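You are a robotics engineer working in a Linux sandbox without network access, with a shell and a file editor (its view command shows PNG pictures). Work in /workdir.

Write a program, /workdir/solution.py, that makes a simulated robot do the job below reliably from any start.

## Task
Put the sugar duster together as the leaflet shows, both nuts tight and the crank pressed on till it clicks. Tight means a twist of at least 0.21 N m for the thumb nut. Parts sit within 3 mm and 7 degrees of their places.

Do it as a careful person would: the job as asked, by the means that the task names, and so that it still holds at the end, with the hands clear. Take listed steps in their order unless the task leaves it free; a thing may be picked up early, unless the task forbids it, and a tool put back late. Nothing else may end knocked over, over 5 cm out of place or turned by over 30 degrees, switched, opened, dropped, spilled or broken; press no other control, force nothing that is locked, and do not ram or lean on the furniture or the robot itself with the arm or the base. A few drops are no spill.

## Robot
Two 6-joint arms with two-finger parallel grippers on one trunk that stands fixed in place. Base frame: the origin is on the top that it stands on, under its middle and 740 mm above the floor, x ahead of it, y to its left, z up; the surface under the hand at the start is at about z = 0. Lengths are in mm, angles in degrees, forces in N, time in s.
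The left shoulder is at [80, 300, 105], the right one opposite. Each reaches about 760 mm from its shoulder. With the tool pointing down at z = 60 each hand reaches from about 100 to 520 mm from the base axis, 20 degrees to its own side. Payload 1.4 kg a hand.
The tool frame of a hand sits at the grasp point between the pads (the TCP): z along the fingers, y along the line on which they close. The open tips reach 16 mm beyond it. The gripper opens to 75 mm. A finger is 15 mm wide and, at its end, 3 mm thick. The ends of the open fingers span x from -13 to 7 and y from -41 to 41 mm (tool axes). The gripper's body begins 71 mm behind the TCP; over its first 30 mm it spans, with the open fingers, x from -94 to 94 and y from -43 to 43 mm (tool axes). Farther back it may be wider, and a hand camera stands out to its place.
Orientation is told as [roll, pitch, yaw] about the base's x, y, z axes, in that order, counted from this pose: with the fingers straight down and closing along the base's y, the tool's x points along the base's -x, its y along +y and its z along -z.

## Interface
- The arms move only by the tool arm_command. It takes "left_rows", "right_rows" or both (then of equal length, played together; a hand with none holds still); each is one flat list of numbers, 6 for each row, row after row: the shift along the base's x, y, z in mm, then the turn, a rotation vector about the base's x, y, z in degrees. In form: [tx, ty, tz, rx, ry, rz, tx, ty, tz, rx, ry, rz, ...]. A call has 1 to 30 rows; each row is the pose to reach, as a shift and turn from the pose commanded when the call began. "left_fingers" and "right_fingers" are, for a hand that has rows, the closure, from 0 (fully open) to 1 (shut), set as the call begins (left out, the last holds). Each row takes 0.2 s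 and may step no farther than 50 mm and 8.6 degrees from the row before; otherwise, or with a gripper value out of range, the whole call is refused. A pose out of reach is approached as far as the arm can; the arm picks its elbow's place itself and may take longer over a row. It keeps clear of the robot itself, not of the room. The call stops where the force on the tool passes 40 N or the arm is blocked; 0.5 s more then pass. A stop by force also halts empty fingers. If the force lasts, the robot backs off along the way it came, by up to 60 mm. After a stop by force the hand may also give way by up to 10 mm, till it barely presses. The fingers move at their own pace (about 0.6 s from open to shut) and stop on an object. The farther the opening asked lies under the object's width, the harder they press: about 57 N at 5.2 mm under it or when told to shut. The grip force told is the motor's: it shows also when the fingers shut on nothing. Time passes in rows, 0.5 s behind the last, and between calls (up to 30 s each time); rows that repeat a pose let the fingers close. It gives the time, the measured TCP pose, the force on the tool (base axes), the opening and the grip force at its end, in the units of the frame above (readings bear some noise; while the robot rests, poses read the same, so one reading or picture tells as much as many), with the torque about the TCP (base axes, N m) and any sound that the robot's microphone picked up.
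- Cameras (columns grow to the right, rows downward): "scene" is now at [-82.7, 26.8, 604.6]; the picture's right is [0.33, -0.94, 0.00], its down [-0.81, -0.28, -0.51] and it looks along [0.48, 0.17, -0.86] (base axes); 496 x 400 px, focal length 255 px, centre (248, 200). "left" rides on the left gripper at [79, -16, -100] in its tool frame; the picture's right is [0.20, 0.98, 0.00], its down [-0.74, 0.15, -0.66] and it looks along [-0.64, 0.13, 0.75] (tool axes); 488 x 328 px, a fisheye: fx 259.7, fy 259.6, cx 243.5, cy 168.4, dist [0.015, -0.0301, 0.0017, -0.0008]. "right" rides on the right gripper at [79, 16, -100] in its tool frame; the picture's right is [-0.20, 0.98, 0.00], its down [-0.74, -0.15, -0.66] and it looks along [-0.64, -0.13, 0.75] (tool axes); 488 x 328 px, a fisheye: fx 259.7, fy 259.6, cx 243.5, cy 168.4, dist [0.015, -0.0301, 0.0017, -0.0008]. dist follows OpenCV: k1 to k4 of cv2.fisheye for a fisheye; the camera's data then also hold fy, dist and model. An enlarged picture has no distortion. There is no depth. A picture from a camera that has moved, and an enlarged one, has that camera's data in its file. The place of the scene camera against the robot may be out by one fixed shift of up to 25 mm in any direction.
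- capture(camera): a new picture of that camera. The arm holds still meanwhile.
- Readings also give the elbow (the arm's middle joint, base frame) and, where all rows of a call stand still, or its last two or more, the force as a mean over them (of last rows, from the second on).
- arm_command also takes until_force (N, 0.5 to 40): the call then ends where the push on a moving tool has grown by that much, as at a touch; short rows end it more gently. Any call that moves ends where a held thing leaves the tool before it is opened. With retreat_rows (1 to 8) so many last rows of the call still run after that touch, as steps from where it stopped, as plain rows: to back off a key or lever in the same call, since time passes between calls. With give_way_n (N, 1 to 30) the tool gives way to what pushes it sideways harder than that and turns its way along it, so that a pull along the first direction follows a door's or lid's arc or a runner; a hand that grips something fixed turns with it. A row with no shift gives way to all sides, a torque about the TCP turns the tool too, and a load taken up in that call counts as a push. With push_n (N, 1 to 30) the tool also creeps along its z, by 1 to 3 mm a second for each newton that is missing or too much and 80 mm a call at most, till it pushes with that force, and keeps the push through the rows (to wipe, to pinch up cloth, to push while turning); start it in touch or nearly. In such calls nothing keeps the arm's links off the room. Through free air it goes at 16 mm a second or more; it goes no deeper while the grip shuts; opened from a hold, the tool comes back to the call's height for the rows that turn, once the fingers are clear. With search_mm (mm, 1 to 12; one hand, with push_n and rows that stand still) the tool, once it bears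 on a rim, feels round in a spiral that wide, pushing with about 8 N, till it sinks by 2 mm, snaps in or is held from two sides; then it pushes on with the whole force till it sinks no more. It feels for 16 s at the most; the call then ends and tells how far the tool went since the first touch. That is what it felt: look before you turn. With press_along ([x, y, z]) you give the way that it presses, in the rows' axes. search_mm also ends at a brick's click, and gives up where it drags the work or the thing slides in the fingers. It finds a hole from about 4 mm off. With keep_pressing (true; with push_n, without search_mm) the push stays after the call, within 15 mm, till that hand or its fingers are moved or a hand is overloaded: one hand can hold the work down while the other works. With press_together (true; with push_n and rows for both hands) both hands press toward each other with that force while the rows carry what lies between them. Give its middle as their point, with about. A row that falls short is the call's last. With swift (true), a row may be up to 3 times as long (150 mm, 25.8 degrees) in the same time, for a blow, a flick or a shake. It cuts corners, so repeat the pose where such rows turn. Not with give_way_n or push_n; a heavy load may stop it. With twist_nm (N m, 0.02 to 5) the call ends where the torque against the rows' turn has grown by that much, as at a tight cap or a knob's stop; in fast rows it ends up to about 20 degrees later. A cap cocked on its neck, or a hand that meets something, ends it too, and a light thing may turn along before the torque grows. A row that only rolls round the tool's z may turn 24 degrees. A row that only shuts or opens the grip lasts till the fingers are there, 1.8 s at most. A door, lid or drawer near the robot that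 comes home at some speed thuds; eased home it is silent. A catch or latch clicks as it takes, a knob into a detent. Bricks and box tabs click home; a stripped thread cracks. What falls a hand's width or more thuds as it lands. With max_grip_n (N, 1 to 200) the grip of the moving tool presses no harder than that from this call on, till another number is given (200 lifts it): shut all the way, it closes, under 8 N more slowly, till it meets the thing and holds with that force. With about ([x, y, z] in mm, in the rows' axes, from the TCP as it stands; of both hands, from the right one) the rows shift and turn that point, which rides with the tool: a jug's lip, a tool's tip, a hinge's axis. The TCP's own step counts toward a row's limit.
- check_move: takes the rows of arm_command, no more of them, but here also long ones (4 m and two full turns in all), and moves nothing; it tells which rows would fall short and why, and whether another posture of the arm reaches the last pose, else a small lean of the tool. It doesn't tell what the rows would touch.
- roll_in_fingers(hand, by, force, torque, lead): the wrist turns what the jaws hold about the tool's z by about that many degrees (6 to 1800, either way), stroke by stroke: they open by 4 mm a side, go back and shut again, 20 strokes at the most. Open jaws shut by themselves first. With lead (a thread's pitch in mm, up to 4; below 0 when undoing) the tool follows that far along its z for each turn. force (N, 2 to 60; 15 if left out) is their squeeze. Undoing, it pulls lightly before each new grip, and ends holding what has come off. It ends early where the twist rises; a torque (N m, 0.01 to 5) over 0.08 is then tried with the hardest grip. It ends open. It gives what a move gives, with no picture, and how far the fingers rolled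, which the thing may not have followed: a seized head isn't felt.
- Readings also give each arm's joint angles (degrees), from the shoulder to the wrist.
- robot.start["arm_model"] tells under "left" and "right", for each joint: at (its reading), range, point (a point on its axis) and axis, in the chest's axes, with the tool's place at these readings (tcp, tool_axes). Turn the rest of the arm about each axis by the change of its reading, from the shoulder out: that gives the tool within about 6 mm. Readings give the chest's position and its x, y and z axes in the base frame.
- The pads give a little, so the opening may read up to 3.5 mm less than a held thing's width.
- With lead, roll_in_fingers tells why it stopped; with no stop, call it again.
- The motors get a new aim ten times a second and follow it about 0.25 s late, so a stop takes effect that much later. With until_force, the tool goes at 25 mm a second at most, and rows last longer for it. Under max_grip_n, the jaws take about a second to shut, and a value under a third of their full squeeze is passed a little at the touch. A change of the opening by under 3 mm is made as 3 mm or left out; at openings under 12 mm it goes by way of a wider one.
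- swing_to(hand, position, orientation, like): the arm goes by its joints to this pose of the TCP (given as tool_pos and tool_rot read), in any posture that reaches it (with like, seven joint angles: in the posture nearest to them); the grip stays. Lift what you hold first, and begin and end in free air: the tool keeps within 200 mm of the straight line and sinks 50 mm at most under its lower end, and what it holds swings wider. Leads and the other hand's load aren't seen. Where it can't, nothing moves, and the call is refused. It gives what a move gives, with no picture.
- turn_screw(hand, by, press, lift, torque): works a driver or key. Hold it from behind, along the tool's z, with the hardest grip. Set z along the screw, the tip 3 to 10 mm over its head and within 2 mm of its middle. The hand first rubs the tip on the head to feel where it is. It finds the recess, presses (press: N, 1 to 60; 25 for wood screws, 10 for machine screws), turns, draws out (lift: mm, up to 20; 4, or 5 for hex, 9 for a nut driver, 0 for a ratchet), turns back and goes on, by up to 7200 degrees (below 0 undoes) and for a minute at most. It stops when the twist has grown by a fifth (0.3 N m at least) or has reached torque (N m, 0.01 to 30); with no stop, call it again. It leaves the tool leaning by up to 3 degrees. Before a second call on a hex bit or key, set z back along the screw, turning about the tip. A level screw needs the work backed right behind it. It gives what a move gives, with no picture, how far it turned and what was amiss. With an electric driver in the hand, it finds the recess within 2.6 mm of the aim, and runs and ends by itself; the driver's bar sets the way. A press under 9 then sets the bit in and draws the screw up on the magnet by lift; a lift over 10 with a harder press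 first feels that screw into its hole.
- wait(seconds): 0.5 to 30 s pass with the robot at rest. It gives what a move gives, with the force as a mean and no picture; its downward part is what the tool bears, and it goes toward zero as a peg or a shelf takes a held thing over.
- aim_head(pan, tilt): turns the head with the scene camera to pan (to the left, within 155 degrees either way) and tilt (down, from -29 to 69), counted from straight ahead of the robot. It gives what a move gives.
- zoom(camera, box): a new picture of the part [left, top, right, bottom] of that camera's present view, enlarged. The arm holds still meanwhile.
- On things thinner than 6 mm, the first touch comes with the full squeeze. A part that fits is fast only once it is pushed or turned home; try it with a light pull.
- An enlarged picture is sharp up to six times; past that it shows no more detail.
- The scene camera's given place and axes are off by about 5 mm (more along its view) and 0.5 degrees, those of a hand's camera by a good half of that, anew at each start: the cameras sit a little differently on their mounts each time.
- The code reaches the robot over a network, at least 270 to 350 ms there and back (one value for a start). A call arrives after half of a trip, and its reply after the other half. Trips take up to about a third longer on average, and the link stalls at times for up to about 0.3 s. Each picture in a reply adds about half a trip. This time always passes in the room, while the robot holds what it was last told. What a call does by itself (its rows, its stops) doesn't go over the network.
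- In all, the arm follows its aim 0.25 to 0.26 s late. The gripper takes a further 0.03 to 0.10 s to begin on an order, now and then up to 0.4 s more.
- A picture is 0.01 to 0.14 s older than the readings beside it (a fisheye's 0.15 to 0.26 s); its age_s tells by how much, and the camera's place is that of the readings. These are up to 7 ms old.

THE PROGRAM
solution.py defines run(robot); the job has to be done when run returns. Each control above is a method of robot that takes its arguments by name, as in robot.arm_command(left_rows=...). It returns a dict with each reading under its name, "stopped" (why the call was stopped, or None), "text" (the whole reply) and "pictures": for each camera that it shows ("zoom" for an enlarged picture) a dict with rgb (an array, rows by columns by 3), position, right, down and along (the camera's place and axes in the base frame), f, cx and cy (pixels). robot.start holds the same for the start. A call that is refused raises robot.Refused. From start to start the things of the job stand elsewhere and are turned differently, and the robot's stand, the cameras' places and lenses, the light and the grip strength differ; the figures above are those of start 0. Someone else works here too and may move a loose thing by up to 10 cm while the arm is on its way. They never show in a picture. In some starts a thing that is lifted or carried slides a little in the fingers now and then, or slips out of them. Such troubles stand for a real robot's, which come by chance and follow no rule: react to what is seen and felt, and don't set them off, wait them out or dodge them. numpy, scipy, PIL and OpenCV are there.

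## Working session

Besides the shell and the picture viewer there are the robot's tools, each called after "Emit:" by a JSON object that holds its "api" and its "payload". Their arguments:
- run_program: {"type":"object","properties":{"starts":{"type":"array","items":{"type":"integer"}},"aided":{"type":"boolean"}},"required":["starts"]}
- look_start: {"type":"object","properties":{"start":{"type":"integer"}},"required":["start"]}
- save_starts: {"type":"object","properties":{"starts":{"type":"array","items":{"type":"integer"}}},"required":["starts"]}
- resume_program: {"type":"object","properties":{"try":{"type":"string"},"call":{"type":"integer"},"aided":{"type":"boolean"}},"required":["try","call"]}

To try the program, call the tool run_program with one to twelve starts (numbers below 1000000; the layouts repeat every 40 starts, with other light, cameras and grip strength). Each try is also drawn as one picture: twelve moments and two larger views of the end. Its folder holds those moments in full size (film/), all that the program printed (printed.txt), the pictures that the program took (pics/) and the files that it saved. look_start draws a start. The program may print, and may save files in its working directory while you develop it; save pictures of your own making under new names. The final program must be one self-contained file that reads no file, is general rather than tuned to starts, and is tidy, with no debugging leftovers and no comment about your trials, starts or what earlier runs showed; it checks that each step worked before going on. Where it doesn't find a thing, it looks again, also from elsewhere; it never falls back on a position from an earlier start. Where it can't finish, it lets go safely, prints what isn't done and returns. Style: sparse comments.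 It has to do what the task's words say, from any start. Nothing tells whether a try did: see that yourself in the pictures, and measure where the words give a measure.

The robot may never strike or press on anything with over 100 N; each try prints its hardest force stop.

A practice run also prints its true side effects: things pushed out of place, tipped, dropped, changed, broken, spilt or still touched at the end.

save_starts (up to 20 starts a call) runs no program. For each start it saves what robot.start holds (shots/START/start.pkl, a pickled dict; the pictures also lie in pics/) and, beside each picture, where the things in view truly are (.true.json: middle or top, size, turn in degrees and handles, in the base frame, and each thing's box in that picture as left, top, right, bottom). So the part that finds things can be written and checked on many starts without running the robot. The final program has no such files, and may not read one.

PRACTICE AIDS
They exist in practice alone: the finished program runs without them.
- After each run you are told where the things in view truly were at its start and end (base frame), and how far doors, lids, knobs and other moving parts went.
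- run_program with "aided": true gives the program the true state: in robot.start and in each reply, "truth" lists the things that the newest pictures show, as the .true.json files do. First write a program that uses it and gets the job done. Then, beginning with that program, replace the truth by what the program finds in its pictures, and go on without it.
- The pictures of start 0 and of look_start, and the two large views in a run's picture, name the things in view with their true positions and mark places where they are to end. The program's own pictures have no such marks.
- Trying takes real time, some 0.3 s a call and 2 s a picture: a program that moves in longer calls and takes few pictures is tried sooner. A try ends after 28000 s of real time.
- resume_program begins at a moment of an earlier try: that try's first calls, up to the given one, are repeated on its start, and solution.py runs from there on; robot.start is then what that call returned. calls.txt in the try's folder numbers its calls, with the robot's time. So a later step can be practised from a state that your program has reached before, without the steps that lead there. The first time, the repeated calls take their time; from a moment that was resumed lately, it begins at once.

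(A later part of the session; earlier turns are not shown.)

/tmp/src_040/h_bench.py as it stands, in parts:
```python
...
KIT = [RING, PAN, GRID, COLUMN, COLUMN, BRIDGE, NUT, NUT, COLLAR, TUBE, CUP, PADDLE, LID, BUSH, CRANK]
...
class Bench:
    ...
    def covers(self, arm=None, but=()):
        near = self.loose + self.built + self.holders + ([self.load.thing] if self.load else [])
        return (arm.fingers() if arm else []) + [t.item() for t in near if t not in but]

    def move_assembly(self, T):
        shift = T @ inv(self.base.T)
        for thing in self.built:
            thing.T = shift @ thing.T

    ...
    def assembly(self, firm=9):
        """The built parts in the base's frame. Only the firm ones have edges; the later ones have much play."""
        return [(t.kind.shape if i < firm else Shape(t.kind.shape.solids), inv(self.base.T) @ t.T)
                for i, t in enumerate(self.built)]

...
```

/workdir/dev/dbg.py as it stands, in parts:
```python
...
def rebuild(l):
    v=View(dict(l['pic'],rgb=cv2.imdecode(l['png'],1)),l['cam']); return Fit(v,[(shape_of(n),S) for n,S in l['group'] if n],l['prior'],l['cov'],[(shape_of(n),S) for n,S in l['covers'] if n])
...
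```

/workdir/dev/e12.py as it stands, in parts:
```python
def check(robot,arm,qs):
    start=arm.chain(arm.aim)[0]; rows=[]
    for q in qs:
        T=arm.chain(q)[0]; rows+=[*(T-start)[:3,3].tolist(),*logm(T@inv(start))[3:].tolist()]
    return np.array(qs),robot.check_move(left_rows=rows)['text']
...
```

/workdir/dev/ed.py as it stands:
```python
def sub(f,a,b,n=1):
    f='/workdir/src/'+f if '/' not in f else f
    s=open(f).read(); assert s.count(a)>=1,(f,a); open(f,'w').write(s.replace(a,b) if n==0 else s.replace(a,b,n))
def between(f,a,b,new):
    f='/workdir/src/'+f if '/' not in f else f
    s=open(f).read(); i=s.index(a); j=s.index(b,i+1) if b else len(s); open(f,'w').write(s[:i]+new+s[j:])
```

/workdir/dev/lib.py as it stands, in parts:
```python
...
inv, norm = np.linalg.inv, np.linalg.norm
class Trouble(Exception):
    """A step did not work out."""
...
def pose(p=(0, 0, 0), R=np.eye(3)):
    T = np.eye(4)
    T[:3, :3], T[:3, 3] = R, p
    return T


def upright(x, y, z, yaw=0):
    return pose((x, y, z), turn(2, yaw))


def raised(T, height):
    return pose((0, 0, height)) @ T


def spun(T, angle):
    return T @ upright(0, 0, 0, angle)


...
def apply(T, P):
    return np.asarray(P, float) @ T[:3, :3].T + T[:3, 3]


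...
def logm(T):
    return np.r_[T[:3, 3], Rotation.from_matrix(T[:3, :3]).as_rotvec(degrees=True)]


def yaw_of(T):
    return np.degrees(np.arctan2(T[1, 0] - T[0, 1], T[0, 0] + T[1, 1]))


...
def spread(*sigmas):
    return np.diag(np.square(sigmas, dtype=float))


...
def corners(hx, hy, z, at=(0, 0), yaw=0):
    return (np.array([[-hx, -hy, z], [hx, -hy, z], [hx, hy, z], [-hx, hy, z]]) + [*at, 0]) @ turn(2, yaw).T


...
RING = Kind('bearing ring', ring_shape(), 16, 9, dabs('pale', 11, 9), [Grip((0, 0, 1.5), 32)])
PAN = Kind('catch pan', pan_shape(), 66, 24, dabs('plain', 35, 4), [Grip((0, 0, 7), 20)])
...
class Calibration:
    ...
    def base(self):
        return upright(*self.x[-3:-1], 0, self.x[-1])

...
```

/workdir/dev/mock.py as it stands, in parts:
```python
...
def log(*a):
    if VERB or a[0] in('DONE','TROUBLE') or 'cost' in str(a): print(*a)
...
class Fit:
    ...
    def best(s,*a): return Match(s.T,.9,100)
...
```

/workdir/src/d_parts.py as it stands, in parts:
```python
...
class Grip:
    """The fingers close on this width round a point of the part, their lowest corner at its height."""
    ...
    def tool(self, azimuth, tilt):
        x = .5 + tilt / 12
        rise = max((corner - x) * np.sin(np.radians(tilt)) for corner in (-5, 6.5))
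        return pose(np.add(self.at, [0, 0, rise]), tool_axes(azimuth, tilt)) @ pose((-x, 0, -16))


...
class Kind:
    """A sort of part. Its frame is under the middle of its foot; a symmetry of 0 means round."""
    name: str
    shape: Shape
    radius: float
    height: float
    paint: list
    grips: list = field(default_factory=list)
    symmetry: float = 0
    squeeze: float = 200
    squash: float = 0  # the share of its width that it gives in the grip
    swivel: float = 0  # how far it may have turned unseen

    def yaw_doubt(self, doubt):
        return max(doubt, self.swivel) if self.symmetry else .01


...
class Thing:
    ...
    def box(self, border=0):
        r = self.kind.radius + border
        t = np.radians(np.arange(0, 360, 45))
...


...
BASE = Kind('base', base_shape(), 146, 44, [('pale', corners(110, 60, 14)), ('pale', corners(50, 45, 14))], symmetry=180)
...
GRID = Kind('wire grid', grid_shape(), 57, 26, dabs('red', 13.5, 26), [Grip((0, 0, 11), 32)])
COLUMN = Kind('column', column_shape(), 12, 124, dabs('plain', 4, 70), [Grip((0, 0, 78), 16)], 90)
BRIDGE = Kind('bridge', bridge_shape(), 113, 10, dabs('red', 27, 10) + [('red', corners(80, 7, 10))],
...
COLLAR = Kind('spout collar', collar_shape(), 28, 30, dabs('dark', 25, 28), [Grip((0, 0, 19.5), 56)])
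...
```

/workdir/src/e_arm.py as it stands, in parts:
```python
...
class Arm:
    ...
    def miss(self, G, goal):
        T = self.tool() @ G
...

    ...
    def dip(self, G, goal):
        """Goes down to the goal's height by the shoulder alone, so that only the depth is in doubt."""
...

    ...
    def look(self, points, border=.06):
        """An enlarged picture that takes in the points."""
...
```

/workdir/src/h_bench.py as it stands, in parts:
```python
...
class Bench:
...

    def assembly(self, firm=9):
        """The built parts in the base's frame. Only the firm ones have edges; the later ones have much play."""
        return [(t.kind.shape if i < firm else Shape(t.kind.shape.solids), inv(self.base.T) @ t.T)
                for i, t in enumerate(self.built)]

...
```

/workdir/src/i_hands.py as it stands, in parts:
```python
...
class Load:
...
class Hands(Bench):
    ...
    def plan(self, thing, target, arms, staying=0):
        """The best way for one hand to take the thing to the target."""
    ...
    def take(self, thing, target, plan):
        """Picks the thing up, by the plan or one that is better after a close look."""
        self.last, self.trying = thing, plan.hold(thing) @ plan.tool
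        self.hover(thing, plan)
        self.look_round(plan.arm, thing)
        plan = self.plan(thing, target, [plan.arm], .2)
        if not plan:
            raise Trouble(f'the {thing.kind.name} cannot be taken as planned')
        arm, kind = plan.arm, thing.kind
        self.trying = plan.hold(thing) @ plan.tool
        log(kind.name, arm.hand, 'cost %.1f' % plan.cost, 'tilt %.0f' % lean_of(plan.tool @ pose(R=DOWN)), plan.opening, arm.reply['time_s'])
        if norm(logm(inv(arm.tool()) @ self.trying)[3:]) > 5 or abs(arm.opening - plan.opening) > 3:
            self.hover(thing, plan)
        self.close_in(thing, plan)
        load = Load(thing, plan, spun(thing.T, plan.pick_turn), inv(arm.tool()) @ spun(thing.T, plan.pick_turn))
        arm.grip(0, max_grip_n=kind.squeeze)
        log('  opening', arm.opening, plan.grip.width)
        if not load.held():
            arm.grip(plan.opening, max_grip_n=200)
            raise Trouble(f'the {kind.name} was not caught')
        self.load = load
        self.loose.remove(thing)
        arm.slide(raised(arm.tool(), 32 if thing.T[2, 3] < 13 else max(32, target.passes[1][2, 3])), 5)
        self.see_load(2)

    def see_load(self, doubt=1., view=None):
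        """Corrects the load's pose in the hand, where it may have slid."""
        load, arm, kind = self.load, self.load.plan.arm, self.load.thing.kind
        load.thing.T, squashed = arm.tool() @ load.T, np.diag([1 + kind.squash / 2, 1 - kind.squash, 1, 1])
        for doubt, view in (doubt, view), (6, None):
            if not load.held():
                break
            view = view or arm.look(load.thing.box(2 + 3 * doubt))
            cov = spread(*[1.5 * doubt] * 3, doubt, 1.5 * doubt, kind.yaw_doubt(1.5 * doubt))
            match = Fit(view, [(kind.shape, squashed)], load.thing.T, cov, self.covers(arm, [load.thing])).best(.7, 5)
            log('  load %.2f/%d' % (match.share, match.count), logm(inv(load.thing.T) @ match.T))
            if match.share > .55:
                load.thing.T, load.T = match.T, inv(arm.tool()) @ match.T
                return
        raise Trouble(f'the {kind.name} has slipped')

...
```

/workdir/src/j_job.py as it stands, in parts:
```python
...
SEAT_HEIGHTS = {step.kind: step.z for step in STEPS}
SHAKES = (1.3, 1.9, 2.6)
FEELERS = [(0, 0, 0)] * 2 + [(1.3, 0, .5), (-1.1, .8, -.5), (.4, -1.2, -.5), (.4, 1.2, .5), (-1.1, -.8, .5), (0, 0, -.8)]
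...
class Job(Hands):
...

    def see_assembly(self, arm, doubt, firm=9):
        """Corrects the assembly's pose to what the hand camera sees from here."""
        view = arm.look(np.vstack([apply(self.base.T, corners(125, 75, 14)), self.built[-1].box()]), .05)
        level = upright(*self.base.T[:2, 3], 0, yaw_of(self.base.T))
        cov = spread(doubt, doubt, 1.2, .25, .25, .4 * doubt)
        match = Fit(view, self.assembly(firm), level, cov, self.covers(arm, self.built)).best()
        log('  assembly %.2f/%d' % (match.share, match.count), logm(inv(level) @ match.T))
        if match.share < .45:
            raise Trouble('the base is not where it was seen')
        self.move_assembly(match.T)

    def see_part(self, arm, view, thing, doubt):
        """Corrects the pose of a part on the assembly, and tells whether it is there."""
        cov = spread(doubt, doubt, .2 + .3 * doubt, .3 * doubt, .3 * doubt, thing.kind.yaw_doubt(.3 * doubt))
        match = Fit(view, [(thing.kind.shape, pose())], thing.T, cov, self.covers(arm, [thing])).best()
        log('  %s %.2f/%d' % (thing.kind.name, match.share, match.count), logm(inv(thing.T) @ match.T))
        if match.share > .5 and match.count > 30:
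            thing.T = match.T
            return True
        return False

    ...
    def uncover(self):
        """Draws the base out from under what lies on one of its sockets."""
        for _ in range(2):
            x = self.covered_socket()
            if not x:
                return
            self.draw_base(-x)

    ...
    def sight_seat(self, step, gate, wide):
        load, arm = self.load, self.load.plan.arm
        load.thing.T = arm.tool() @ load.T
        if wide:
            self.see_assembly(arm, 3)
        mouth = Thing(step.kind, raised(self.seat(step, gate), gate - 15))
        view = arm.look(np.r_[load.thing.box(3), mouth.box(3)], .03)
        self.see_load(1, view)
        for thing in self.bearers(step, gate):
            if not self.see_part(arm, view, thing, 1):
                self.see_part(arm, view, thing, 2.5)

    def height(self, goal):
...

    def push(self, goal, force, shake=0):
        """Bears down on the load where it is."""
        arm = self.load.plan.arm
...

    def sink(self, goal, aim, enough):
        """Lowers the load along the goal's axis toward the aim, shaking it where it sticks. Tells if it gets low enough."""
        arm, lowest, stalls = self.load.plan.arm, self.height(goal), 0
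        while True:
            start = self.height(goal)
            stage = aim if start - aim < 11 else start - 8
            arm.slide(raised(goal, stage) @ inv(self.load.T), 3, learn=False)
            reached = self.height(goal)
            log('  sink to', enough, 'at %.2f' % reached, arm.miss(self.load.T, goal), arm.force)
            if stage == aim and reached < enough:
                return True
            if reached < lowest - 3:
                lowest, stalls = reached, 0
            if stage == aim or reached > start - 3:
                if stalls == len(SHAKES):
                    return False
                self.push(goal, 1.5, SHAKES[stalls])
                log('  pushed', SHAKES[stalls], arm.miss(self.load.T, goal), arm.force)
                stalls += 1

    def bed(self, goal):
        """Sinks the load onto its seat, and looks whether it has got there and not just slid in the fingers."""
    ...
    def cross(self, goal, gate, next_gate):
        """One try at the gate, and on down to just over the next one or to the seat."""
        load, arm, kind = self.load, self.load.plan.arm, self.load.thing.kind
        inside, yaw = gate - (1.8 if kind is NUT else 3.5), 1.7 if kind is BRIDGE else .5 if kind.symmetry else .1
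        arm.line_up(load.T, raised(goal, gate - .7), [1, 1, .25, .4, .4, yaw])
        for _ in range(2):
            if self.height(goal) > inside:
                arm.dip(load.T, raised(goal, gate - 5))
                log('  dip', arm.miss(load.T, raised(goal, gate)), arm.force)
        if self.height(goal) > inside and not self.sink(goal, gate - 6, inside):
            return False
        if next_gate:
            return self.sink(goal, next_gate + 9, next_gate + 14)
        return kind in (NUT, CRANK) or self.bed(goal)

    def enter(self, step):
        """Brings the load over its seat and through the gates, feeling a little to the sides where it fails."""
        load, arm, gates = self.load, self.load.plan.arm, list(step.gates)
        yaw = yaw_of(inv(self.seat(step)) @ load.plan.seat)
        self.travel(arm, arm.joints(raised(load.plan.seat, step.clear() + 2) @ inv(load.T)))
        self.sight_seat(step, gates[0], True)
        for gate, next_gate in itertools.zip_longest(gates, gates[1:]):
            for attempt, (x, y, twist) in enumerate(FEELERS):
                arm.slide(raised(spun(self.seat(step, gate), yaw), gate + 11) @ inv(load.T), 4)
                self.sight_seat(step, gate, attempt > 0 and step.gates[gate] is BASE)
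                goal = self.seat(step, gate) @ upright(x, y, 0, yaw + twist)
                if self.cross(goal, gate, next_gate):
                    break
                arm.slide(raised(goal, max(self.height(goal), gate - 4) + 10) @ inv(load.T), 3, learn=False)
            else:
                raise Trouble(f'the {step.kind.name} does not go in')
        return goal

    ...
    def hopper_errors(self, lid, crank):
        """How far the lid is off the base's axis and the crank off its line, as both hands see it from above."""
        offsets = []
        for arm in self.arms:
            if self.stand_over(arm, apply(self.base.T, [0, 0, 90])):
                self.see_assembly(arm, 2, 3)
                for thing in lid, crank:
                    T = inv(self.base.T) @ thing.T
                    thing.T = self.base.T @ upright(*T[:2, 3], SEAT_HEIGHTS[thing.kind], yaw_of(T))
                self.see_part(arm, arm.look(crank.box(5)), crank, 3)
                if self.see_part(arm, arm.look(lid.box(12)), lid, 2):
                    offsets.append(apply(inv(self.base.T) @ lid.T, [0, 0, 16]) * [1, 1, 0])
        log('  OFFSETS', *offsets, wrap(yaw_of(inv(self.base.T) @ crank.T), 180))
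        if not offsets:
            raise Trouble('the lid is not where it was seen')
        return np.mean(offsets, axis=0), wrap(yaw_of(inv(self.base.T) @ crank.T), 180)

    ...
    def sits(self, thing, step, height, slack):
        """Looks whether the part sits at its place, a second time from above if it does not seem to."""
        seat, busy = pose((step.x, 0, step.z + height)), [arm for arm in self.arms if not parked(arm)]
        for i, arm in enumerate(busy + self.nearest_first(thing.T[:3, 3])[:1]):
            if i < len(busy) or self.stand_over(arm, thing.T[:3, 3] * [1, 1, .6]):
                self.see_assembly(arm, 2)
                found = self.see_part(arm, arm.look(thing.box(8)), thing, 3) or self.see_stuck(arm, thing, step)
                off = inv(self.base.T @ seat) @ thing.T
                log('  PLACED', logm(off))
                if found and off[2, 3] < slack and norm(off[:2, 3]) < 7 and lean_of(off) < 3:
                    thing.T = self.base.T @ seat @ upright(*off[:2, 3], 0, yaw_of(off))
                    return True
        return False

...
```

```bash
cd /workdir; python3 - <<'E'
exec(open('dev/ed.py').read())
f='j_job.py'
between(f,'    def see_assembly(','    def see_part(','''    def see_base(self, arm, view):
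        """Corrects the assembly's pose by the base's own edges, since the parts on it have some play."""
        level = upright(*self.base.T[:3, 3], yaw_of(self.base.T))
        match = Fit(view, [(BASE.shape, pose())], level, spread(2, 2, 1, .25, .25, .5), self.covers(arm, [self.base])).best()
        log('  base %.2f/%d' % (match.share, match.count), logm(inv(level) @ match.T))
        if match.share > .55 and match.count > 50:
            self.move_assembly(match.T)

    def see_assembly(self, arm, doubt):
        """Corrects the assembly's pose to what the hand camera sees from here."""
        view = arm.look(np.vstack([apply(self.base.T, corners(125, 75, 14)), self.built[-1].box()]), .05)
        level = upright(*self.base.T[:2, 3], 0, yaw_of(self.base.T))
        cov = spread(doubt, doubt, 1.2, .25, .25, .4 * doubt)
        match = Fit(view, self.assembly(), level, cov, self.covers(arm, self.built)).best()
        log('  assembly %.2f/%d' % (match.share, match.count), logm(inv(level) @ match.T))
        if match.share < .45:
            raise Trouble('the base is not where it was seen')
        self.move_assembly(match.T)
        self.see_base(arm, view)

''')
sub(f,'self.see_assembly(arm, 2, 3)','self.see_assembly(arm, 2)')
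sub(f,'''        view = arm.look(np.r_[load.thing.box(3), mouth.box(3)], .03)
        self.see_load(1, view)
''','''        view = arm.look(np.r_[load.thing.box(3), mouth.box(3 + 8 * (step.kind is COLUMN))], .03)
        self.see_load(1, view)
        if step.gates[gate] is BASE:
            self.see_base(arm, view)
''')
sub(f,'self.sight_seat(step, gate, attempt > 0 and step.gates[gate] is BASE)','self.sight_seat(step, gate, attempt == 3)')
sub(f,'for attempt, (x, y, twist) in enumerate(FEELERS):','for attempt, (x, y, twist) in enumerate(FEELERS):')
sub(f,'''        for _ in range(2):
            if self.height(goal) > inside:
                arm.dip(load.T, raised(goal, gate - 5))
                log('  dip', arm.miss(load.T, raised(goal, gate)), arm.force)
''','''        arm.dip(load.T, raised(goal, gate - 5))
        log('  dip', arm.miss(load.T, raised(goal, gate)), arm.force)
''')
sub(f,'SHAKES = (1.3, 1.9, 2.6)','SHAKES = ((1.2, 1.4), (1.8, 2), (2.8, 2.6))  # force and size')
sub(f,'self.push(goal, 1.5, SHAKES[stalls])','self.push(goal, *SHAKES[stalls])')
sub('h_bench.py','''    def assembly(self, firm=9):
        """The built parts in the base's frame. Only the firm ones have edges; the later ones have much play."""
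        return [(t.kind.shape if i < firm else''','''    def assembly(self):
        """The built parts in the base's frame. Those of the hopper have too much play to go by their edges."""
        return [(t.kind.shape if i <= KIT.index(COLLAR) else''')
sub('d_parts.py','''    squash: float''','''    flats: bool = False  # the jaws set it square
    squash: float''')
sub('d_parts.py',"[Grip((0, 0, 78), 16)], 90)","[Grip((0, 0, 78), 16)], 90, flats=True)")
f='i_hands.py'
sub(f,'''        load = Load(thing, plan, spun(thing.T, plan.pick_turn), inv(arm.tool()) @ spun(thing.T, plan.pick_turn))
''','''        origin = spun(thing.T, plan.pick_turn)
        twist = yaw_of(inv(origin) @ arm.tool() @ inv(plan.tool)) if kind.flats else 0
        load = Load(thing, plan, origin, inv(arm.tool()) @ spun(origin, twist))
''')
sub(f,'''1.5 * doubt, kind.yaw_doubt(1.5 * doubt))''','''1.5 * doubt, .1 if kind.flats else kind.yaw_doubt(1.5 * doubt))''')
E
./build.sh dev/drv.py dev/e8.py; python3 dev/mock.py 040_start11 2>&1 | tail -3; grep -n "assembly()" src/*.py; cat > /tmp/c6.py <<'E'
import sys; sys.path.insert(0,'/workdir/dev')
from dbg import *
C=pickle.load(open('/tmp/C.pkl','rb'))
for tag in('bearing ring','catch pan'):
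  for c in [c for c in C if c['tag']==tag and c['run'][:3]=='040']:
    F=c['F']; ld=F[-3]; asm=[f for f in F[:-3] if f['group'][0][0]=='BASE'][-1]; g=rebuild(ld); T=asm['T']
    m=Fit(g.view,[(BASE.shape,pose())],upright(*T[:3,3],yaw_of(T)),spread(2,2,1,.25,.25,.5),[(g.group[0][0],ld['T'])]+[x for x in g.covers if x[0] is not BASE.shape]).best()
    print(tag,'%.2f/%d'%(m.share,m.count),logm(inv(T)@m.T))
E
python3 /tmp/c6.py
```

```text
crank left cost 5.9 tilt 39 40 1009.0999999999933
DONE crank
sends 413
src/h_bench.py:147:            matches.append(Fit(view, self.assembly(), T, spread(8, 8, 1, .15, .15, 3)).best())
src/j_job.py:49:        match = Fit(view, self.assembly(), level, cov, self.covers(arm, self.built)).best()
bearing ring 0.94/117 [ 1.62 -1.13  0.28 -0.02 -0.02  0.18]
bearing ring 0.89/221 [ 0.36 -0.75  0.51  0.12 -0.06  0.04]
bearing ring 0.92/106 [ 0.58  0.39  0.07  0.1  -0.13 -0.04]
bearing ring 0.80/153 [ 0.08  0.28  0.46  0.09 -0.14 -0.03]
bearing ring 0.77/111 [ 0.49 -0.57  0.45  0.04 -0.06  0.02]
bearing ring 0.81/127 [0.4  0.34 0.36 0.04 0.14 0.02]
bearing ring 0.67/15 [ 0.76 -0.08  0.   -0.1   0.1  -0.  ]
bearing ring 0.58/19 [ 0.15 -0.2  -0.   -0.07  0.11 -0.  ]
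bearing ring 0.77/122 [-0.34 -0.26 -0.05 -0.1  -0.04  0.09]
bearing ring 0.87/133 [-1.    0.11  0.13  0.09  0.02  0.1 ]
bearing ring 0.88/92 [-0.72  0.45  0.43 -0.1  -0.03 -0.  ]
bearing ring 0.93/44 [ 1.04 -0.75  0.32 -0.13  0.1  -0.  ]
catch pan 0.35/150 [ 1.16  0.98  1.23 -0.03  0.09  0.4 ]
catch pan 0.55/160 [ 1.94 -0.23 -0.26  0.12 -0.09  0.46]
catch pan 0.66/174 [ 0.29  0.21  0.03  0.09 -0.07  0.06]
catch pan 0.60/124 [ 0.54  0.4   0.02  0.07  0.02 -0.1 ]
catch pan 0.62/129 [ 1.44 -0.69  0.17  0.06  0.05  0.22]
catch pan 0.61/77 [-0.21  0.83  0.24  0.09  0.03 -0.05]
catch pan 0.56/153 [-1.02 -0.68  0.31 -0.07  0.04 -0.17]
catch pan 0.54/166 [ 0.27 -0.85  0.46  0.1  -0.01  0.38]
catch pan 0.61/175 [-0.16 -0.59  0.35 -0.11  0.13  0.04]
catch pan 0.52/165 [ 1.5  -0.29  0.14  0.08  0.02  0.5 ]
catch pan 0.51/141 [-0.41 -1.95  0.12 -0.06  0.02  0.28]
catch pan 0.60/156 [ 0.13  0.57  0.37 -0.05 -0.01  0.  ]
```

```bash
cd /workdir; python3 - <<'E'
exec(open('dev/ed.py').read())
sub('j_job.py','''        if step.gates[gate] is BASE:
            self.see_base(arm, view)''','''        if step.kind is COLUMN:
            self.see_base(arm, view)''')
sub('j_job.py',"self.sight_seat(step, gate, attempt == 3)","self.sight_seat(step, gate, attempt > 0 and step.kind in (RING, PAN))")
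E
./build.sh dev/drv.py dev/e8.py; python3 dev/mock.py 040_start11 2>&1 | tail -2; echo none > dev/stop.txt; sed -i 's/  spot\\|  tray/  spot\\|  base \\|  tray/' dev/lg.sh
```

```text
DONE crank
sends 364
```

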